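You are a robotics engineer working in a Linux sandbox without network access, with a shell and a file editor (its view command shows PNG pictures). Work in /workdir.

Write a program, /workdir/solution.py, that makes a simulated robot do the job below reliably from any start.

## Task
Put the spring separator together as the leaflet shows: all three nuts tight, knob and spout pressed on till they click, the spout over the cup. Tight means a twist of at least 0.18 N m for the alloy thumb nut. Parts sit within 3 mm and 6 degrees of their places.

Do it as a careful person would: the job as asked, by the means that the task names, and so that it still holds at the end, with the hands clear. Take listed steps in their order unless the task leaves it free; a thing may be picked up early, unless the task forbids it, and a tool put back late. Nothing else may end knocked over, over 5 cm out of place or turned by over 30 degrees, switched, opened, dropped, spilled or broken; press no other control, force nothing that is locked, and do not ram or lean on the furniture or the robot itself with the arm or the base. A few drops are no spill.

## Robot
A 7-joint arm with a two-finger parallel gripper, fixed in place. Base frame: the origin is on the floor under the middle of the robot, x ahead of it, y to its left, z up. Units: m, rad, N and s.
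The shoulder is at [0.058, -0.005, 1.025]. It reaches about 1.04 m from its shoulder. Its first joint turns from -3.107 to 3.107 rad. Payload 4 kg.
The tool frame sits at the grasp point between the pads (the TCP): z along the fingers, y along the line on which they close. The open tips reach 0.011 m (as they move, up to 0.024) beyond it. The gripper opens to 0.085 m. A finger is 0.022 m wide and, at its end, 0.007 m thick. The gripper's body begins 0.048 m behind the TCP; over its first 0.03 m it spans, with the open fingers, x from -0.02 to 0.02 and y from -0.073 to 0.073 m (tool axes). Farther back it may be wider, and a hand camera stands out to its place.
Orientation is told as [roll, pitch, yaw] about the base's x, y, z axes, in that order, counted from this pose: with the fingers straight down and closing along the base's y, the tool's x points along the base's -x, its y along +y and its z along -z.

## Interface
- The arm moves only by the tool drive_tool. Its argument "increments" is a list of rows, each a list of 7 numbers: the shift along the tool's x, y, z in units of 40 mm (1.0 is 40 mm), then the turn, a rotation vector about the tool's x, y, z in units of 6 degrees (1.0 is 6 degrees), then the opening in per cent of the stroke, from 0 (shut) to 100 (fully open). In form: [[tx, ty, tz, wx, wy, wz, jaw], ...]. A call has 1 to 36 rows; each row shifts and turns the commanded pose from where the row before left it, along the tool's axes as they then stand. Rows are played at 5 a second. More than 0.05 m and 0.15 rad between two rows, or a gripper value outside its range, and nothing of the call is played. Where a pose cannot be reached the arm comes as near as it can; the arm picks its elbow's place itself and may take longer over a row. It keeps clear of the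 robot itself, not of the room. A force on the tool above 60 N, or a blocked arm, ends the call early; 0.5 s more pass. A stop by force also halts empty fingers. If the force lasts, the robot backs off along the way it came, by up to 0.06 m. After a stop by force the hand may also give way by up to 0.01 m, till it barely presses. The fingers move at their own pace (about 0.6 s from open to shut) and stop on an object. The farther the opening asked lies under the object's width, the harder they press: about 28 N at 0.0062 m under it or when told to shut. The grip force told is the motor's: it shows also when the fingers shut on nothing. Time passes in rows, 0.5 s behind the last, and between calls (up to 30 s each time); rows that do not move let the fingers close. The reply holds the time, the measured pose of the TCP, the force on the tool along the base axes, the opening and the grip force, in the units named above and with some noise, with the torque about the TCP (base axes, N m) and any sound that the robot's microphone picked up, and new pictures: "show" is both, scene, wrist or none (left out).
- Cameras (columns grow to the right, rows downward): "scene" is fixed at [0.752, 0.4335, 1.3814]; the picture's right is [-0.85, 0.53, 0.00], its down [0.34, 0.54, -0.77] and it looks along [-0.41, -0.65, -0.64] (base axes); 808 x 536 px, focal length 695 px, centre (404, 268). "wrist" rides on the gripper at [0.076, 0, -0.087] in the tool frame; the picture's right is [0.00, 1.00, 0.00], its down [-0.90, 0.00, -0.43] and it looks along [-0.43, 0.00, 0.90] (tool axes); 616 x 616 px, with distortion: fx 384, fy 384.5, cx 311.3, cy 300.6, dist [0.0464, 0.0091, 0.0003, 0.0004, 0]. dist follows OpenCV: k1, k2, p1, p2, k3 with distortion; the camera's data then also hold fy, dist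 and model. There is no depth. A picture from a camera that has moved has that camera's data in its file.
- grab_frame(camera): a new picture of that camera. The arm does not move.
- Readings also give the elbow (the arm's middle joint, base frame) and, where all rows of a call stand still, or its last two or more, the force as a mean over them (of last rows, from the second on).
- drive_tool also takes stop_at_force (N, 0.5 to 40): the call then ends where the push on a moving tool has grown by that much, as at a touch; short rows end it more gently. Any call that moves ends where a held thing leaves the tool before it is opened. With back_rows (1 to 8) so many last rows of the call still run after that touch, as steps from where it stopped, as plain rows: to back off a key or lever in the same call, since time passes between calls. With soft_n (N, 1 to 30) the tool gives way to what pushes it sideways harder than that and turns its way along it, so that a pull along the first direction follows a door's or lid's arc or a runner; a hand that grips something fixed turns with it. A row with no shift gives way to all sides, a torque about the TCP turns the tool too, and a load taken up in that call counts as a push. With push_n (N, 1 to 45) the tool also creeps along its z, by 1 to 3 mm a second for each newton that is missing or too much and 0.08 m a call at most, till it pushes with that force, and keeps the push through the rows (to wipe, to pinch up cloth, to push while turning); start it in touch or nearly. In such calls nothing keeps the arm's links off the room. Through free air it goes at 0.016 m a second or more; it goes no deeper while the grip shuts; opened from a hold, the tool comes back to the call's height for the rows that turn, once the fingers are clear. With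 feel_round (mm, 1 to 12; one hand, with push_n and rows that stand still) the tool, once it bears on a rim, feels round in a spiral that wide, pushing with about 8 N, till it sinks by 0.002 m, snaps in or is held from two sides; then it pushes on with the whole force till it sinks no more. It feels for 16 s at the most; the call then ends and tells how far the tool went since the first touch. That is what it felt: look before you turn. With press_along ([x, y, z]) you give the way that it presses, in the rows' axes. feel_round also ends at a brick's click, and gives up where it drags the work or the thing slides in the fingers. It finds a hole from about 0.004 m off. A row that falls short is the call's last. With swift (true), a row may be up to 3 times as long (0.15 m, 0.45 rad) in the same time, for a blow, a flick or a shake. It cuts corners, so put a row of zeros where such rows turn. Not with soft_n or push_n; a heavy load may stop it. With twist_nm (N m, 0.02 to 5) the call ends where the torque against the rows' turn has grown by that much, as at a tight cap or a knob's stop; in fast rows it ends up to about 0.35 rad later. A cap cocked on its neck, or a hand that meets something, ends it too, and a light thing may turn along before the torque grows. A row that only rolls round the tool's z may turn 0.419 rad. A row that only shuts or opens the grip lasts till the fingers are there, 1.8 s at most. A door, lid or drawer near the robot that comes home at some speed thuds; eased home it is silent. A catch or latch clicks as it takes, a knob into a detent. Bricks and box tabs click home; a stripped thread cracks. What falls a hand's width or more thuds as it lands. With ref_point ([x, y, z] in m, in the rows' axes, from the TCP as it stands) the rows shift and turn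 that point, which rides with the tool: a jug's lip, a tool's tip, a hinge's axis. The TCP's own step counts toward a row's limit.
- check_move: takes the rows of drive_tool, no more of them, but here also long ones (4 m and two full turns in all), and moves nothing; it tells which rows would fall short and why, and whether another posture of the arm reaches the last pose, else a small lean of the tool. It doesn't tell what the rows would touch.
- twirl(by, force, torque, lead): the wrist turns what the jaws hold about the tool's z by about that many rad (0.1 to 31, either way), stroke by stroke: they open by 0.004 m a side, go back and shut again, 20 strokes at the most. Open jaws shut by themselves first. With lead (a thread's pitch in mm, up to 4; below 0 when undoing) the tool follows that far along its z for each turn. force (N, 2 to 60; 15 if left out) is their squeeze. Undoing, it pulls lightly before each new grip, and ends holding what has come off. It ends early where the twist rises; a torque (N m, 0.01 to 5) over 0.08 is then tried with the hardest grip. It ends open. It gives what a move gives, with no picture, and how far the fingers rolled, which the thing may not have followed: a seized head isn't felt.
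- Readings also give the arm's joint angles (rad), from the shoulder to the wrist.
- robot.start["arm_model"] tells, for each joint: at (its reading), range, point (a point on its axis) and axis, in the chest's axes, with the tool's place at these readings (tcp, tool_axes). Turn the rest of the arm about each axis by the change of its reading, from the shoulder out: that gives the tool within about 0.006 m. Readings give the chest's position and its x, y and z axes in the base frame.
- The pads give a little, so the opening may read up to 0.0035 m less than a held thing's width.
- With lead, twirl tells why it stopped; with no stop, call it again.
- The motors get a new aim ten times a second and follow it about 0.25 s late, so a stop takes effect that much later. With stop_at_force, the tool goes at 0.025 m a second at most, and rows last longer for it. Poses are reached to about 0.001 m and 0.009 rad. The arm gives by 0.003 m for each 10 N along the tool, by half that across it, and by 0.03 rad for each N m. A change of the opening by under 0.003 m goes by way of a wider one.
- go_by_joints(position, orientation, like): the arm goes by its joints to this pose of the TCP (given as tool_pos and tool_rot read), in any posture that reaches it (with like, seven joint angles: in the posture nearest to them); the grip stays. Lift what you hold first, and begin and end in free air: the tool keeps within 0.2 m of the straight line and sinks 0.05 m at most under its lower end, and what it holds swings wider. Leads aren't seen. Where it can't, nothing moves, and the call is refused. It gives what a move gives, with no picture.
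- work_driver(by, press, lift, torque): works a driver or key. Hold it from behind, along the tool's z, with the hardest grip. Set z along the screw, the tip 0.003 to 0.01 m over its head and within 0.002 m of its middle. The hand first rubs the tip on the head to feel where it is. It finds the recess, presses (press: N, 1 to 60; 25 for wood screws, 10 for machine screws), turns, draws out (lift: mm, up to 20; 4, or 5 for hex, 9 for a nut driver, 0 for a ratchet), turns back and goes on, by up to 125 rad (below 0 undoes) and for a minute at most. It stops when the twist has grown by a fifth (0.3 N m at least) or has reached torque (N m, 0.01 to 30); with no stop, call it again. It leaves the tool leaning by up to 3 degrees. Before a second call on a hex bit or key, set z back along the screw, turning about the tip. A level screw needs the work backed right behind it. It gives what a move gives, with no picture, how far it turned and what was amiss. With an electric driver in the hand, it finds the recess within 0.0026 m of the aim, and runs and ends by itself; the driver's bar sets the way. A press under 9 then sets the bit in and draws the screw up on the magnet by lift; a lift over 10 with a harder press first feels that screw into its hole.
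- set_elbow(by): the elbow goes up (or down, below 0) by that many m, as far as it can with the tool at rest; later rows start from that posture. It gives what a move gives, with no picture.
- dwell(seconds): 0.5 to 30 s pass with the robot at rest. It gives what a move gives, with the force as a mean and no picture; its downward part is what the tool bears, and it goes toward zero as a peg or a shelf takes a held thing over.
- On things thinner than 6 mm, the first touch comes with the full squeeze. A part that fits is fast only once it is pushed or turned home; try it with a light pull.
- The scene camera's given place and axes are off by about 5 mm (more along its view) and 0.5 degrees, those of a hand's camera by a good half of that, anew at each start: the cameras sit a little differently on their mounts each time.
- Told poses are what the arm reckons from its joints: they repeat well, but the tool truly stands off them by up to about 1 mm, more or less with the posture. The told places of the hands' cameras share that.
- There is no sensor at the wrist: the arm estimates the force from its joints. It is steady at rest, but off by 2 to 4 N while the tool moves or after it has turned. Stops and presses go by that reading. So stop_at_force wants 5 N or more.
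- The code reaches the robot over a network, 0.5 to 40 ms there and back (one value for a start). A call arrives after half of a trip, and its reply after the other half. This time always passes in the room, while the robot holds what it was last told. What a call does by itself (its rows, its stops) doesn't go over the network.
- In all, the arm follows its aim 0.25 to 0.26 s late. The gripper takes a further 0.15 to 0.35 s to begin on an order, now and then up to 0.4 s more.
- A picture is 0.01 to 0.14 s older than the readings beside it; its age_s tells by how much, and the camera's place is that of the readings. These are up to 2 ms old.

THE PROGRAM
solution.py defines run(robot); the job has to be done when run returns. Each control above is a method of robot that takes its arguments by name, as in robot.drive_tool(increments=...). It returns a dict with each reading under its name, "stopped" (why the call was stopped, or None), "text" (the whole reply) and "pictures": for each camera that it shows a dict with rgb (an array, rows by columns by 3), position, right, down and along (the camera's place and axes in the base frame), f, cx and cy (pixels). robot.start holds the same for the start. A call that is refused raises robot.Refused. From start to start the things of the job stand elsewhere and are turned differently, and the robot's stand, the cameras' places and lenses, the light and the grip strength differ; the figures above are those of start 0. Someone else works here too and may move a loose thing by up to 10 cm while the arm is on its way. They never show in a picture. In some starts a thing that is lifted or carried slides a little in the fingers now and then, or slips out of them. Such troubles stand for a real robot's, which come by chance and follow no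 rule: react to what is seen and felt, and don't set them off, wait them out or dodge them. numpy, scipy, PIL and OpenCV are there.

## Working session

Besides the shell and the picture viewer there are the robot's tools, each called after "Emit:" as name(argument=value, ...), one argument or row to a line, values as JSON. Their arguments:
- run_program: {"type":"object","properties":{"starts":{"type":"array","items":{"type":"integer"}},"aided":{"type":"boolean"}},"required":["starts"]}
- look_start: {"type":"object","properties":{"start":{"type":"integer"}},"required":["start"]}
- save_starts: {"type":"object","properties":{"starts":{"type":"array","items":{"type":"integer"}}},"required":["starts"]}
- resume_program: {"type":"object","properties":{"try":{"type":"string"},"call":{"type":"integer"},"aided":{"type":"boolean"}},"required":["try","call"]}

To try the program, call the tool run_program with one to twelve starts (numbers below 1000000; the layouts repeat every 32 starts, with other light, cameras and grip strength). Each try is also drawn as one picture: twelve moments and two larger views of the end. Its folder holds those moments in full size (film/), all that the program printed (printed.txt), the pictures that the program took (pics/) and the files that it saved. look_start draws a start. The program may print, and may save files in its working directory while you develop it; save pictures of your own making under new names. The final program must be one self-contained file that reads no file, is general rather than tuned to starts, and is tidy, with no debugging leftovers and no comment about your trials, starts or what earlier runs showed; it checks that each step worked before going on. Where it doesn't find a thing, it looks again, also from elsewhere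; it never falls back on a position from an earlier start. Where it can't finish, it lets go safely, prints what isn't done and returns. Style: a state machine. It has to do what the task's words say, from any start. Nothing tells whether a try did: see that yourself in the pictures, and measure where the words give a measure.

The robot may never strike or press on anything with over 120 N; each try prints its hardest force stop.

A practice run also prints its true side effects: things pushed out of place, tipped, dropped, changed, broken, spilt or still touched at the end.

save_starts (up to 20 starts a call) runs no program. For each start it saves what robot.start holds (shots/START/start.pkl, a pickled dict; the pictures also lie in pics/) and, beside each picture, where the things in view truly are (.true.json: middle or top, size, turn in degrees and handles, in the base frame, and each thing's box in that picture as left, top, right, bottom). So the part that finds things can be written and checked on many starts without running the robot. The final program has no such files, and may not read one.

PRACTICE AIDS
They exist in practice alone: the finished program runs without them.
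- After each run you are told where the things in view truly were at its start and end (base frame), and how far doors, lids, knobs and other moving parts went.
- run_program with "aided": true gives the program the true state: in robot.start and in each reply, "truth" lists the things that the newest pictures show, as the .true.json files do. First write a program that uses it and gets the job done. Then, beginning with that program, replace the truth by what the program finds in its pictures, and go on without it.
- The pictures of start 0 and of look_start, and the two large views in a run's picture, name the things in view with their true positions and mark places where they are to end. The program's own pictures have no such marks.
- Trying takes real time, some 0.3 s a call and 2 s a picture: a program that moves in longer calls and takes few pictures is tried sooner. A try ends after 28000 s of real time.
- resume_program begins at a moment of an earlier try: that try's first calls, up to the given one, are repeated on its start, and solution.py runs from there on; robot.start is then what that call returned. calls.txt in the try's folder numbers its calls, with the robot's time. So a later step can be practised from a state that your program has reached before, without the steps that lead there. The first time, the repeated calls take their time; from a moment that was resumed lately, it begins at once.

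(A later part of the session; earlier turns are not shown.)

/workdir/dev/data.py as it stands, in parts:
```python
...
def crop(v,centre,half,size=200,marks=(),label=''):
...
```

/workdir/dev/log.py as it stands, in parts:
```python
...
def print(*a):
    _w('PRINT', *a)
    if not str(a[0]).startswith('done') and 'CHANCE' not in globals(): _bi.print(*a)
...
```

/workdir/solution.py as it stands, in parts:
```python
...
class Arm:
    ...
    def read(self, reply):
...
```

Emit:
run_program(
  starts=[1026,1028,1029,1031,1032,1034,1035,1037,1038,1040],
)

```text
start 1026: the program ran to its end; ended at 975 s after 323 calls; force stops 0; side effects: none; picture: runs/025_start1026/film.png
truly, at the start (base frame, m): brass collar middle [0.662, 0.385, 0.735], turned 74.0 degrees; orange rotor middle [0.459, 0.343, 0.74], turned 168.0 degrees; clear drum middle [0.558, 0.384, 0.762], turned -1.0 degrees; white drum cover middle [0.648, -0.15, 0.742], turned 166.0 degrees; yellow inlet funnel middle [0.789, 0.047, 0.761], turned 93.0 degrees; red catch cup middle [0.776, 0.324, 0.761], turned -174.0 degrees; alloy thumb nut middle [0.49, 0.056, 0.737], turned -140.0 degrees; alloy thumb nut middle [0.614, 0.053, 0.737], turned -96.0 degrees; alloy thumb nut middle [0.636, 0.304, 0.737], turned 14.0 degrees; grey outlet spout middle [0.795, -0.064, 0.765], turned 3.0 degrees; black speed knob middle [0.463, -0.005, 0.739], turned -16.0 degrees; funnel and spout holder middle [0.792, -0.023, 0.739], turned -87.0 degrees; blue separator base middle [0.647, 0.19, 0.803], turned -90.0 degrees
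truly, at the end (base frame, m): orange rotor middle [0.685, 0.191, 0.812], turned 180.0 degrees; clear drum middle [0.685, 0.19, 0.824], turned -1.0 degrees; white drum cover middle [0.684, 0.19, 0.869], turned -90.0 degrees; yellow inlet funnel middle [0.701, 0.19, 0.89], turned 108.0 degrees; red catch cup middle [0.59, 0.19, 0.773], turned -159.0 degrees; alloy thumb nut middle [0.685, 0.13, 0.87], turned 171.0 degrees; alloy thumb nut middle [0.685, 0.25, 0.87], turned -91.0 degrees; alloy thumb nut middle [0.685, 0.19, 0.83], turned -31.0 degrees; grey outlet spout middle [0.625, 0.19, 0.879], turned -90.0 degrees; black speed knob middle [0.585, 0.137, 0.752], turned 44.0 degrees; blue separator base middle [0.647, 0.19, 0.803], turned -90.0 degrees; spring separator leaflet middle [0.943, 0.137, 0.863], turned -92.0 degrees; funnel and spout holder middle [0.792, -0.023, 0.739], turned -87.0 degrees
done: collar on the spindle
done: rotor on the spindle
done: nut on the spindle
done: drum in its ring
done: cover on the posts
done: nut on the left post
done: nut on the right post
done: left post nut tight
done: cup in its ring
done: knob on its peg
done: spout in the cover
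done: funnel in the cover
The separator is put together.

start 1028: the program ran to its end; ended at 1041 s after 360 calls; force stops 0; side effects: none; picture: runs/025_start1028/film.png
truly, at the start (base frame, m): brass collar middle [0.617, 0.353, 0.735], turned 147.0 degrees; orange rotor middle [0.396, 0.431, 0.74], turned 159.0 degrees; clear drum middle [0.728, 0.476, 0.762], turned -164.0 degrees; white drum cover middle [0.542, -0.149, 0.742], turned 169.0 degrees; yellow inlet funnel middle [0.646, 0.094, 0.761], turned 98.0 degrees; red catch cup middle [0.539, 0.379, 0.761], turned -75.0 degrees; alloy thumb nut middle [0.48, 0.021, 0.737], turned -28.0 degrees; alloy thumb nut middle [0.768, 0.278, 0.737], turned 77.0 degrees; alloy thumb nut middle [0.459, 0.205, 0.737], turned -47.0 degrees; grey outlet spout middle [0.662, -0.016, 0.765], turned 8.0 degrees; black speed knob middle [0.774, 0.027, 0.739], turned -15.0 degrees; blue separator base middle [0.598, 0.24, 0.803], turned -90.0 degrees
truly, at the end (base frame, m): orange rotor middle [0.635, 0.24, 0.812], turned -179.0 degrees; clear drum middle [0.634, 0.24, 0.824], turned 178.0 degrees; white drum cover middle [0.635, 0.24, 0.869], turned -89.0 degrees; yellow inlet funnel middle [0.651, 0.24, 0.89], turned 158.0 degrees; red catch cup middle [0.541, 0.24, 0.773], turned -105.0 degrees; alloy thumb nut middle [0.635, 0.3, 0.87], turned -3.0 degrees; alloy thumb nut middle [0.635, 0.18, 0.87], turned -35.0 degrees; alloy thumb nut middle [0.635, 0.24, 0.83], turned -47.0 degrees; grey outlet spout middle [0.576, 0.24, 0.879], turned -90.0 degrees; black speed knob middle [0.535, 0.187, 0.752], turned 45.0 degrees; blue separator base middle [0.597, 0.24, 0.803], turned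 -90.0 degrees; spring separator leaflet middle [0.936, 0.249, 0.863], turned -88.0 degrees; funnel and spout holder middle [0.656, 0.024, 0.739], turned -82.0 degrees
done: collar on the spindle
done: rotor on the spindle
done: nut on the spindle
done: drum in its ring
done: cover on the posts
done: nut on the left post
done: nut on the right post
done: left post nut tight
done: cup in its ring
done: knob on its peg
done: spout in the cover
done: funnel in the cover
The separator is put together.

start 1029: the program ran to its end; ended at 992 s after 336 calls; force stops 0; side effects: none; picture: runs/025_start1029/film.png
truly, at the start (base frame, m): brass collar middle [0.346, 0.298, 0.735], turned -97.0 degrees; orange rotor middle [0.447, 0.471, 0.74], turned 42.0 degrees; clear drum middle [0.601, 0.482, 0.762], turned 105.0 degrees; white drum cover middle [0.547, -0.103, 0.742], turned 135.0 degrees; yellow inlet funnel middle [0.686, 0.147, 0.761], turned 89.0 degrees; red catch cup middle [0.672, 0.298, 0.761], turned 140.0 degrees; alloy thumb nut middle [0.346, 0.121, 0.737], turned -76.0 degrees; alloy thumb nut middle [0.493, 0.367, 0.737], turned 162.0 degrees; alloy thumb nut middle [0.335, -0.093, 0.737], turned 21.0 degrees; grey outlet spout middle [0.685, 0.036, 0.765], turned -1.0 degrees; black speed knob middle [0.367, 0.204, 0.739], turned -93.0 degrees; blue separator base middle [0.497, 0.24, 0.803], turned -90.0 degrees; funnel and spout holder middle [0.686, 0.077, 0.739], turned -91.0 degrees
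truly, at the end (base frame, m): orange rotor middle [0.534, 0.24, 0.812], turned 90.0 degrees; clear drum middle [0.535, 0.241, 0.824], turned 90.0 degrees; white drum cover middle [0.536, 0.24, 0.869], turned -90.0 degrees; yellow inlet funnel middle [0.552, 0.24, 0.89], turned 104.0 degrees; red catch cup middle [0.441, 0.241, 0.773], turned 125.0 degrees; alloy thumb nut middle [0.535, 0.3, 0.87], turned -84.0 degrees; alloy thumb nut middle [0.535, 0.24, 0.83], turned 135.0 degrees; alloy thumb nut middle [0.535, 0.18, 0.87], turned -17.0 degrees; grey outlet spout middle [0.477, 0.24, 0.88], turned -90.0 degrees; black speed knob middle [0.435, 0.187, 0.752], turned -63.0 degrees; blue separator base middle [0.498, 0.24, 0.803], turned -90.0 degrees; spring separator leaflet middle [0.846, 0.257, 0.863], turned -90.0 degrees; funnel and spout holder middle [0.686, 0.077, 0.739], turned -91.0 degrees
done: collar on the spindle
done: rotor on the spindle
done: nut on the spindle
done: drum in its ring
done: cover on the posts
done: nut on the left post
done: nut on the right post
done: left post nut tight
done: cup in its ring
done: knob on its peg
done: spout in the cover
done: funnel in the cover
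The separator is put together.

start 1031: the program ran to its end; ended at 1032 s after 347 calls; force stops 0; side effects: none; picture: runs/025_start1031/film.png
truly, at the start (base frame, m): brass collar middle [0.558, 0.092, 0.735], turned -39.0 degrees; orange rotor middle [0.475, 0.437, 0.74], turned -80.0 degrees; clear drum middle [0.602, 0.418, 0.762], turned -120.0 degrees; white drum cover middle [0.54, -0.081, 0.742], turned -138.0 degrees; yellow inlet funnel middle [0.75, 0.108, 0.761], turned 91.0 degrees; red catch cup middle [0.818, 0.469, 0.761], turned -99.0 degrees; alloy thumb nut middle [0.673, 0.082, 0.737], turned -126.0 degrees; alloy thumb nut middle [0.499, 0.153, 0.737], turned 4.0 degrees; alloy thumb nut middle [0.477, 0.04, 0.737], turned 150.0 degrees; grey outlet spout middle [0.751, -0.003, 0.765], turned 1.0 degrees; black speed knob middle [0.46, 0.28, 0.739], turned 170.0 degrees; blue separator base middle [0.647, 0.24, 0.803], turned -90.0 degrees
truly, at the end (base frame, m): orange rotor middle [0.685, 0.241, 0.812], turned 0.0 degrees; clear drum middle [0.686, 0.241, 0.824], turned -120.0 degrees; white drum cover middle [0.685, 0.24, 0.869], turned -90.0 degrees; yellow inlet funnel middle [0.701, 0.241, 0.89], turned 121.0 degrees; red catch cup middle [0.591, 0.24, 0.773], turned -114.0 degrees; alloy thumb nut middle [0.685, 0.24, 0.83], turned -111.0 degrees; alloy thumb nut middle [0.685, 0.3, 0.87], turned 14.0 degrees; alloy thumb nut middle [0.685, 0.18, 0.87], turned 97.0 degrees; grey outlet spout middle [0.626, 0.24, 0.879], turned -90.0 degrees; black speed knob middle [0.585, 0.187, 0.752], turned -160.0 degrees; blue separator base middle [0.647, 0.24, 0.803], turned -90.0 degrees; funnel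 and spout holder middle [0.75, 0.038, 0.739], turned -89.0 degrees; spring separator leaflet middle [0.987, 0.144, 0.863], turned -103.0 degrees
done: collar on the spindle
done: rotor on the spindle
done: nut on the spindle
done: drum in its ring
done: cover on the posts
done: nut on the left post
done: nut on the right post
done: left post nut tight
done: cup in its ring
done: knob on its peg
done: spout in the cover
done: funnel in the cover
The separator is put together.

start 1032: the program ran to its end; ended at 1334 s after 325 calls; force stops 0; side effects: none; picture: runs/025_start1032/film.png
truly, at the start (base frame, m): brass collar middle [0.415, 0.195, 0.735], turned -162.0 degrees; orange rotor middle [0.414, 0.274, 0.74], turned -15.0 degrees; clear drum middle [0.624, 0.356, 0.762], turned -75.0 degrees; white drum cover middle [0.569, -0.052, 0.742], turned -68.0 degrees; yellow inlet funnel middle [0.746, 0.039, 0.761], turned 102.0 degrees; red catch cup middle [0.77, 0.127, 0.761], turned 18.0 degrees; alloy thumb nut middle [0.646, 0.269, 0.737], turned 118.0 degrees; alloy thumb nut middle [0.435, 0.107, 0.737], turned -138.0 degrees; alloy thumb nut middle [0.441, -0.115, 0.737], turned -66.0 degrees; grey outlet spout middle [0.769, -0.069, 0.765], turned 12.0 degrees; black speed knob middle [0.435, 0.006, 0.739], turned -5.0 degrees; blue separator base middle [0.597, 0.14, 0.803], turned -90.0 degrees; funnel and spout holder middle [0.76, -0.029, 0.739], turned -78.0 degrees
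truly, at the end (base frame, m): orange rotor middle [0.635, 0.14, 0.812], turned 0.0 degrees; clear drum middle [0.634, 0.14, 0.824], turned -57.0 degrees; white drum cover middle [0.635, 0.14, 0.869], turned -90.0 degrees; yellow inlet funnel middle [0.652, 0.14, 0.89], turned 117.0 degrees; red catch cup middle [0.54, 0.141, 0.773], turned 18.0 degrees; alloy thumb nut middle [0.635, 0.14, 0.83], turned -152.0 degrees; alloy thumb nut middle [0.635, 0.2, 0.87], turned -138.0 degrees; alloy thumb nut middle [0.635, 0.08, 0.87], turned -107.0 degrees; grey outlet spout middle [0.576, 0.14, 0.88], turned -90.0 degrees; black speed knob middle [0.535, 0.087, 0.752], turned 55.0 degrees; blue separator base middle [0.597, 0.14, 0.803], turned -90.0 degrees; spring separator leaflet middle [0.939, 0.163, 0.863], turned -95.0 degrees; funnel and spout holder middle [0.76, -0.029, 0.739], turned -78.0 degrees
done: collar on the spindle
done: rotor on the spindle
done: nut on the spindle
done: drum in its ring
done: cover on the posts
done: nut on the left post
done: nut on the right post
done: left post nut tight
done: cup in its ring
done: knob on its peg
done: spout in the cover
done: funnel in the cover
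The separator is put together.

start 1034: the program ran to its end; ended at 1025 s after 345 calls; force stops 0; side effects: none; picture: runs/025_start1034/film.png
truly, at the start (base frame, m): brass collar middle [0.472, 0.24, 0.735], turned 13.0 degrees; orange rotor middle [0.438, 0.387, 0.74], turned -10.0 degrees; clear drum middle [0.604, 0.43, 0.762], turned 164.0 degrees; white drum cover middle [0.609, -0.032, 0.742], turned -82.0 degrees; yellow inlet funnel middle [0.744, 0.08, 0.761], turned 89.0 degrees; red catch cup middle [0.76, 0.275, 0.761], turned -90.0 degrees; alloy thumb nut middle [0.487, -0.026, 0.737], turned 5.0 degrees; alloy thumb nut middle [0.744, 0.151, 0.737], turned 105.0 degrees; alloy thumb nut middle [0.467, 0.168, 0.737], turned 151.0 degrees; grey outlet spout middle [0.742, -0.031, 0.765], turned -1.0 degrees; black speed knob middle [0.535, 0.107, 0.739], turned -59.0 degrees
truly, at the end (base frame, m): orange rotor middle [0.635, 0.24, 0.812], turned 0.0 degrees; clear drum middle [0.636, 0.24, 0.824], turned 166.0 degrees; white drum cover middle [0.635, 0.24, 0.869], turned -90.0 degrees; yellow inlet funnel middle [0.651, 0.24, 0.89], turned 104.0 degrees; red catch cup middle [0.541, 0.24, 0.773], turned -74.0 degrees; alloy thumb nut middle [0.635, 0.18, 0.87], turned -42.0 degrees; alloy thumb nut middle [0.635, 0.24, 0.83], turned -161.0 degrees; alloy thumb nut middle [0.635, 0.3, 0.87], turned 157.0 degrees; grey outlet spout middle [0.576, 0.24, 0.879], turned -90.0 degrees; black speed knob middle [0.535, 0.187, 0.752], turned -15.0 degrees; blue separator base middle [0.598, 0.24, 0.803], turned -90.0 degrees; spring separator leaflet middle [0.943, 0.219, 0.863], turned -81.0 degrees; funnel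 and spout holder middle [0.743, 0.01, 0.739], turned -91.0 degrees
done: collar on the spindle
done: rotor on the spindle
done: nut on the spindle
grasp: the fingers met something over the drum
done: drum in its ring
done: cover on the posts
done: nut on the left post
done: nut on the right post
done: left post nut tight
done: cup in its ring
done: knob on its peg
done: spout in the cover
done: funnel in the cover
The separator is put together.

start 1035: the program ran to its end; ended at 1001 s after 334 calls; force stops 0; side effects: none; picture: runs/025_start1035/film.png
truly, at the start (base frame, m): brass collar middle [0.384, 0.157, 0.735], turned -96.0 degrees; orange rotor middle [0.364, 0.502, 0.74], turned -61.0 degrees; clear drum middle [0.564, 0.513, 0.762], turned 27.0 degrees; white drum cover middle [0.514, 0.107, 0.742], turned -168.0 degrees; yellow inlet funnel middle [0.679, 0.157, 0.761], turned 81.0 degrees; red catch cup middle [0.675, 0.476, 0.761], turned 103.0 degrees; alloy thumb nut middle [0.463, 0.543, 0.737], turned 117.0 degrees; alloy thumb nut middle [0.653, 0.411, 0.737], turned 174.0 degrees; alloy thumb nut middle [0.458, -0.03, 0.737], turned 160.0 degrees; grey outlet spout middle [0.661, 0.047, 0.765], turned -9.0 degrees; black speed knob middle [0.405, -0.019, 0.739], turned -138.0 degrees; blue separator base middle [0.547, 0.29, 0.803], turned -90.0 degrees
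truly, at the end (base frame, m): orange rotor middle [0.584, 0.291, 0.812], turned 0.0 degrees; clear drum middle [0.584, 0.291, 0.824], turned 11.0 degrees; white drum cover middle [0.584, 0.291, 0.869], turned -90.0 degrees; yellow inlet funnel middle [0.6, 0.291, 0.89], turned 96.0 degrees; red catch cup middle [0.489, 0.291, 0.773], turned 73.0 degrees; alloy thumb nut middle [0.585, 0.351, 0.87], turned 71.0 degrees; alloy thumb nut middle [0.585, 0.291, 0.83], turned -171.0 degrees; alloy thumb nut middle [0.585, 0.231, 0.87], turned 124.0 degrees; grey outlet spout middle [0.525, 0.291, 0.879], turned -90.0 degrees; black speed knob middle [0.485, 0.237, 0.752], turned -93.0 degrees; blue separator base middle [0.547, 0.291, 0.803], turned -90.0 degrees; spring separator leaflet middle [0.868, 0.195, 0.863], turned -86.0 degrees; funnel and spout holder middle [0.668, 0.088, 0.739], turned -99.0 degrees
done: collar on the spindle
done: rotor on the spindle
grasp: the nut is not between the fingers
done: nut on the spindle
done: drum in its ring
done: cover on the posts
done: nut on the left post
done: nut on the right post
done: left post nut tight
done: cup in its ring
done: knob on its peg
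done: spout in the cover
done: funnel in the cover
The separator is put together.

start 1037: the program ran to its end; ended at 977 s after 327 calls; force stops 0; side effects: none; picture: runs/025_start1037/film.png
truly, at the start (base frame, m): brass collar middle [0.46, 0.005, 0.735], turned -153.0 degrees; orange rotor middle [0.386, 0.308, 0.74], turned -111.0 degrees; clear drum middle [0.7, 0.42, 0.762], turned -132.0 degrees; white drum cover middle [0.5, -0.135, 0.742], turned -49.0 degrees; yellow inlet funnel middle [0.715, 0.192, 0.761], turned 84.0 degrees; red catch cup middle [0.408, 0.445, 0.761], turned -91.0 degrees; alloy thumb nut middle [0.565, 0.397, 0.737], turned -40.0 degrees; alloy thumb nut middle [0.533, 0.109, 0.737], turned -31.0 degrees; alloy thumb nut middle [0.601, 0.086, 0.737], turned -121.0 degrees; grey outlet spout middle [0.704, 0.081, 0.765], turned -6.0 degrees; black speed knob middle [0.461, 0.121, 0.739], turned -34.0 degrees; blue separator base middle [0.547, 0.24, 0.803], turned -90.0 degrees
truly, at the end (base frame, m): orange rotor middle [0.585, 0.241, 0.812], turned -90.0 degrees; clear drum middle [0.584, 0.24, 0.824], turned -163.0 degrees; white drum cover middle [0.585, 0.24, 0.869], turned -90.0 degrees; yellow inlet funnel middle [0.601, 0.24, 0.89], turned 99.0 degrees; red catch cup middle [0.491, 0.241, 0.773], turned -121.0 degrees; alloy thumb nut middle [0.585, 0.18, 0.87], turned -137.0 degrees; alloy thumb nut middle [0.585, 0.24, 0.83], turned -30.0 degrees; alloy thumb nut middle [0.585, 0.3, 0.87], turned -121.0 degrees; grey outlet spout middle [0.526, 0.241, 0.879], turned -90.0 degrees; black speed knob middle [0.485, 0.187, 0.752], turned 11.0 degrees; blue separator base middle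 [0.547, 0.24, 0.803], turned -90.0 degrees; funnel and spout holder middle [0.708, 0.122, 0.739], turned -96.0 degrees; spring separator leaflet middle [0.885, 0.218, 0.863], turned -93.0 degrees
done: collar on the spindle
done: rotor on the spindle
done: nut on the spindle
done: drum in its ring
done: cover on the posts
done: nut on the left post
done: nut on the right post
done: left post nut tight
done: cup in its ring
done: knob on its peg
done: spout in the cover
done: funnel in the cover
The separator is put together.

start 1038: the program ran to its end; ended at 1006 s after 340 calls; force stops 0; side effects: none; picture: runs/025_start1038/film.png
truly, at the start (base frame, m): brass collar middle [0.433, 0.156, 0.735], turned 140.0 degrees; orange rotor middle [0.523, 0.307, 0.74], turned 167.0 degrees; clear drum middle [0.717, 0.354, 0.762], turned 62.0 degrees; white drum cover middle [0.621, -0.092, 0.742], turned -93.0 degrees; yellow inlet funnel middle [0.762, 0.015, 0.761], turned 93.0 degrees; red catch cup middle [0.753, 0.189, 0.761], turned -156.0 degrees; alloy thumb nut middle [0.459, -0.091, 0.737], turned 143.0 degrees; alloy thumb nut middle [0.494, -0.223, 0.737], turned 97.0 degrees; alloy thumb nut middle [0.511, -0.005, 0.737], turned -157.0 degrees; grey outlet spout middle [0.768, -0.095, 0.765], turned 3.0 degrees; black speed knob middle [0.467, 0.098, 0.739], turned 4.0 degrees; blue separator base middle [0.597, 0.14, 0.803], turned -90.0 degrees
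truly, at the end (base frame, m): orange rotor middle [0.635, 0.141, 0.812], turned -180.0 degrees; clear drum middle [0.636, 0.141, 0.824], turned 137.0 degrees; white drum cover middle [0.635, 0.14, 0.869], turned -90.0 degrees; yellow inlet funnel middle [0.651, 0.14, 0.89], turned 109.0 degrees; red catch cup middle [0.541, 0.14, 0.773], turned -155.0 degrees; alloy thumb nut middle [0.635, 0.2, 0.87], turned 166.0 degrees; alloy thumb nut middle [0.635, 0.08, 0.87], turned 75.0 degrees; alloy thumb nut middle [0.635, 0.14, 0.83], turned -127.0 degrees; grey outlet spout middle [0.576, 0.14, 0.88], turned -91.0 degrees; black speed knob middle [0.535, 0.087, 0.752], turned 49.0 degrees; blue separator base middle [0.597, 0.14, 0.803], turned -90.0 degrees; spring separator leaflet middle [0.939, 0.127, 0.863], turned -96.0 degrees; funnel and spout holder middle [0.766, -0.054, 0.739], turned -87.0 degrees
done: collar on the spindle
done: rotor on the spindle
done: nut on the spindle
done: drum in its ring
done: cover on the posts
done: nut on the left post
done: nut on the right post
done: left post nut tight
done: cup in its ring
done: knob on its peg
done: spout in the cover
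done: funnel in the cover
The separator is put together.

start 1040: the program ran to its end; ended at 1050 s after 365 calls; force stops 0; side effects: none; picture: runs/025_start1040/film.png
truly, at the start (base frame, m): brass collar middle [0.583, 0.32, 0.735], turned 82.0 degrees; orange rotor middle [0.321, 0.078, 0.74], turned -76.0 degrees; clear drum middle [0.449, 0.239, 0.762], turned 70.0 degrees; white drum cover middle [0.374, -0.213, 0.742], turned -76.0 degrees; yellow inlet funnel middle [0.537, -0.061, 0.761], turned 83.0 degrees; red catch cup middle [0.644, 0.057, 0.761], turned -9.0 degrees; alloy thumb nut middle [0.456, -0.021, 0.737], turned -165.0 degrees; alloy thumb nut middle [0.31, 0.302, 0.737], turned -105.0 degrees; alloy thumb nut middle [0.601, 0.222, 0.737], turned 55.0 degrees; grey outlet spout middle [0.524, -0.171, 0.765], turned -7.0 degrees; black speed knob middle [0.282, -0.127, 0.739], turned -34.0 degrees; blue separator base middle [0.498, 0.09, 0.803], turned -90.0 degrees
truly, at the end (base frame, m): orange rotor middle [0.535, 0.09, 0.812], turned 0.0 degrees; clear drum middle [0.536, 0.09, 0.824], turned 86.0 degrees; white drum cover middle [0.536, 0.09, 0.869], turned -90.0 degrees; yellow inlet funnel middle [0.551, 0.09, 0.89], turned 68.0 degrees; red catch cup middle [0.44, 0.091, 0.773], turned -10.0 degrees; alloy thumb nut middle [0.535, 0.09, 0.83], turned -121.0 degrees; alloy thumb nut middle [0.535, 0.03, 0.87], turned 142.0 degrees; alloy thumb nut middle [0.535, 0.15, 0.87], turned 52.0 degrees; grey outlet spout middle [0.477, 0.09, 0.879], turned -90.0 degrees; black speed knob middle [0.435, 0.037, 0.752], turned -124.0 degrees; blue separator base middle [0.497, 0.09, 0.803], turned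 -90.0 degrees; spring separator leaflet middle [0.842, 0.042, 0.863], turned -106.0 degrees; funnel and spout holder middle [0.529, -0.131, 0.739], turned -97.0 degrees
done: collar on the spindle
done: rotor on the spindle
grasp: the nut is not between the fingers
done: nut on the spindle
done: drum in its ring
done: cover on the posts
done: nut on the left post
locate: the nut is not where it was
done: nut on the right post
done: left post nut tight
done: cup in its ring
done: knob on its peg
done: spout in the cover
done: funnel in the cover
The separator is put together.
```

```bash
cd /workdir && cmp solution.py dev/final_a.py && echo same && wc -l solution.py && ls runs | tail -12 && for s in 1034 1035 1040; do echo "== $s"; cat runs/025_start$s/printed.txt; done
```

```text
same
1723 solution.py
024_start66
024_start68
025_start1026
025_start1028
025_start1029
025_start1031
025_start1032
025_start1034
025_start1035
025_start1037
025_start1038
025_start1040
== 1034
done: collar on the spindle
done: rotor on the spindle
done: nut on the spindle
grasp: the fingers met something over the drum
done: drum in its ring
done: cover on the posts
done: nut on the left post
done: nut on the right post
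done: left post nut tight
done: cup in its ring
done: knob on its peg
done: spout in the cover
done: funnel in the cover
The separator is put together.
== 1035
done: collar on the spindle
done: rotor on the spindle
grasp: the nut is not between the fingers
done: nut on the spindle
done: drum in its ring
done: cover on the posts
done: nut on the left post
done: nut on the right post
done: left post nut tight
done: cup in its ring
done: knob on its peg
done: spout in the cover
done: funnel in the cover
The separator is put together.
== 1040
done: collar on the spindle
done: rotor on the spindle
grasp: the nut is not between the fingers
done: nut on the spindle
done: drum in its ring
done: cover on the posts
done: nut on the left post
locate: the nut is not where it was
done: nut on the right post
done: left post nut tight
done: cup in its ring
done: knob on its peg
done: spout in the cover
done: funnel in the cover
The separator is put together.
```

View /workdir/runs/025_start1034/film.png

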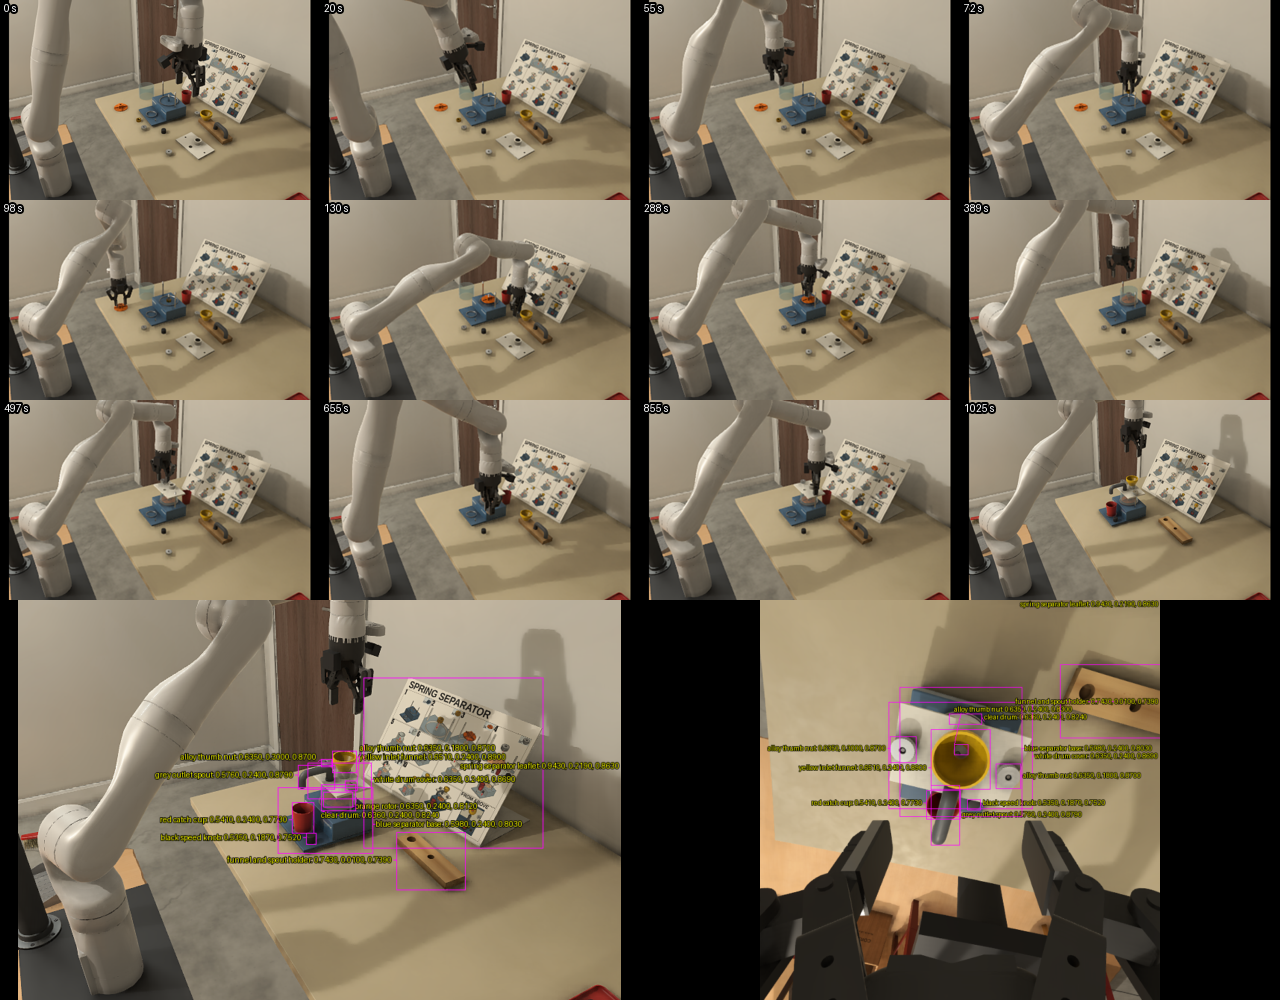

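View /workdir/runs/025_start1040/film.png

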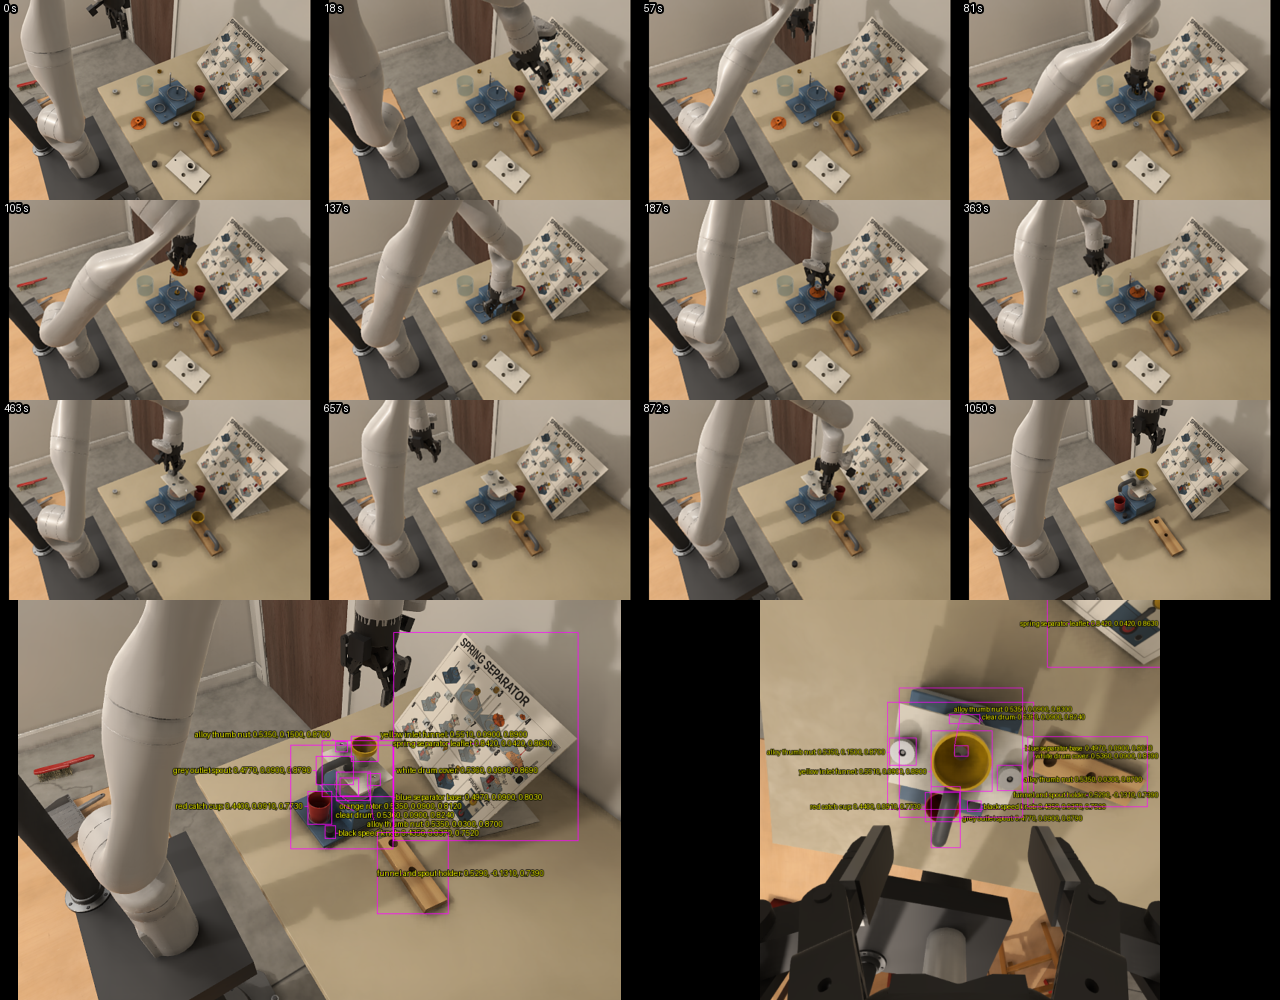

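```bash
cd /workdir && for d in runs/025_start*; do echo "== $d: $(grep -c '^done' $d/printed.txt) done; $(grep -v '^done' $d/printed.txt | tr '\n' '|')"; done
python3 - <<'E'
from PIL import Image, ImageDraw
S=[1026,1028,1029,1031,1032,1035,1037,1038]
W=Image.new('RGB',(2*1000,4*312))
for i,s in enumerate(S):
    im=Image.open(f'/workdir/runs/025_start{s}/film.png').crop((0,600,1280,1000)).resize((1000,312))
    ImageDraw.Draw(im).text((500,5),str(s),fill='white')
    W.paste(im,((i%2)*1000,(i//2)*312))
W.save('/workdir/dev/ends025.png')
E
grep -nE "open\(|truth|pickle|imwrite|\.save\(|np\.load" solution.py; python3 -c "import ast;ast.parse(open('/workdir/solution.py').read());print('parses')"
```

```text
== runs/025_start1026: 12 done; The separator is put together.|
== runs/025_start1028: 12 done; The separator is put together.|
== runs/025_start1029: 12 done; The separator is put together.|
== runs/025_start1031: 12 done; The separator is put together.|
== runs/025_start1032: 12 done; The separator is put together.|
== runs/025_start1034: 12 done; grasp: the fingers met something over the drum|The separator is put together.|
== runs/025_start1035: 12 done; grasp: the nut is not between the fingers|The separator is put together.|
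== runs/025_start1037: 12 done; The separator is put together.|
== runs/025_start1038: 12 done; The separator is put together.|
== runs/025_start1040: 12 done; grasp: the nut is not between the fingers|locate: the nut is not where it was|The separator is put together.|
parses
```

View /workdir/dev/ends025.png

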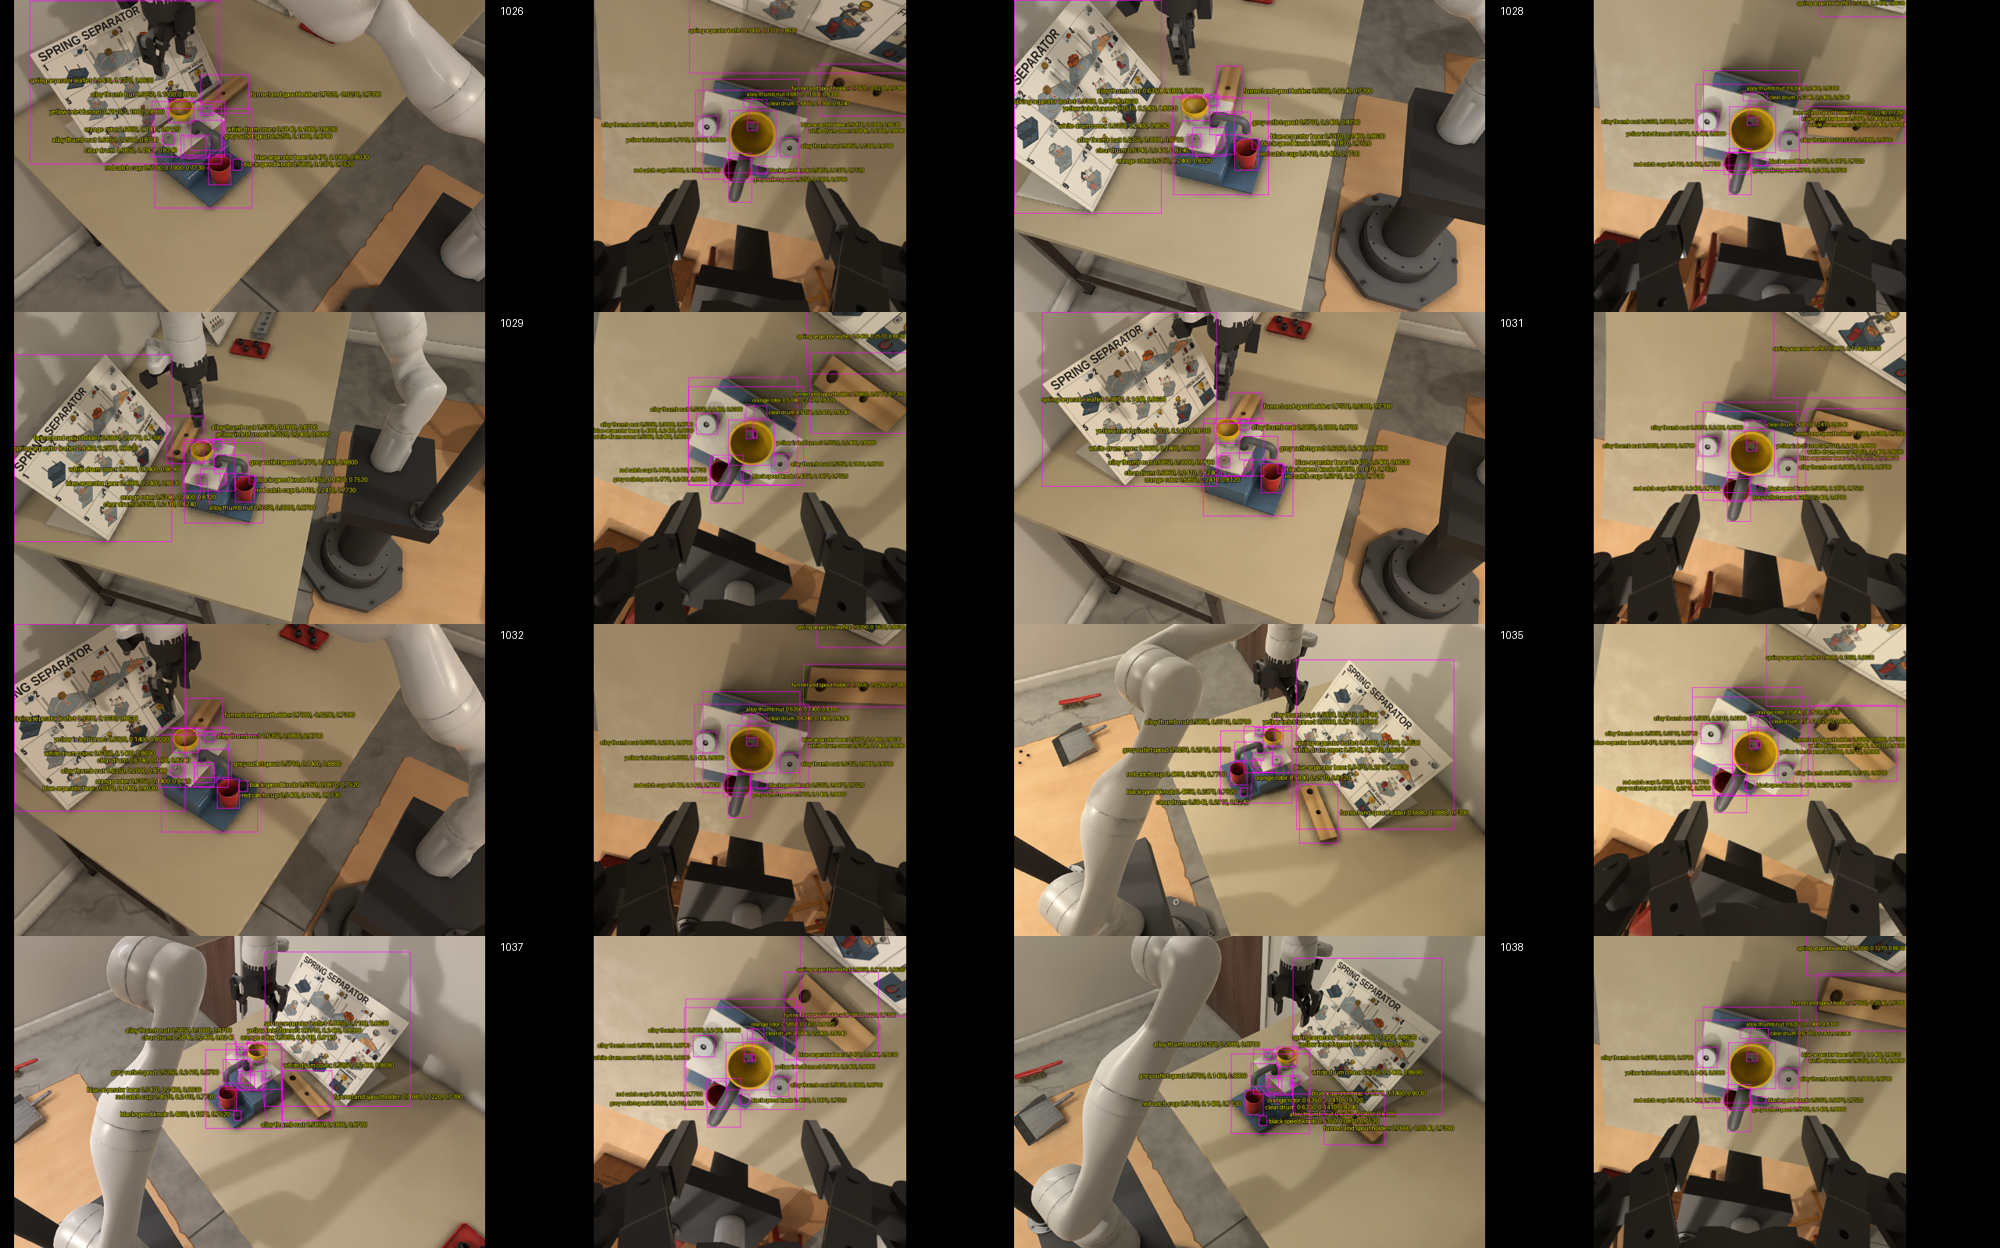

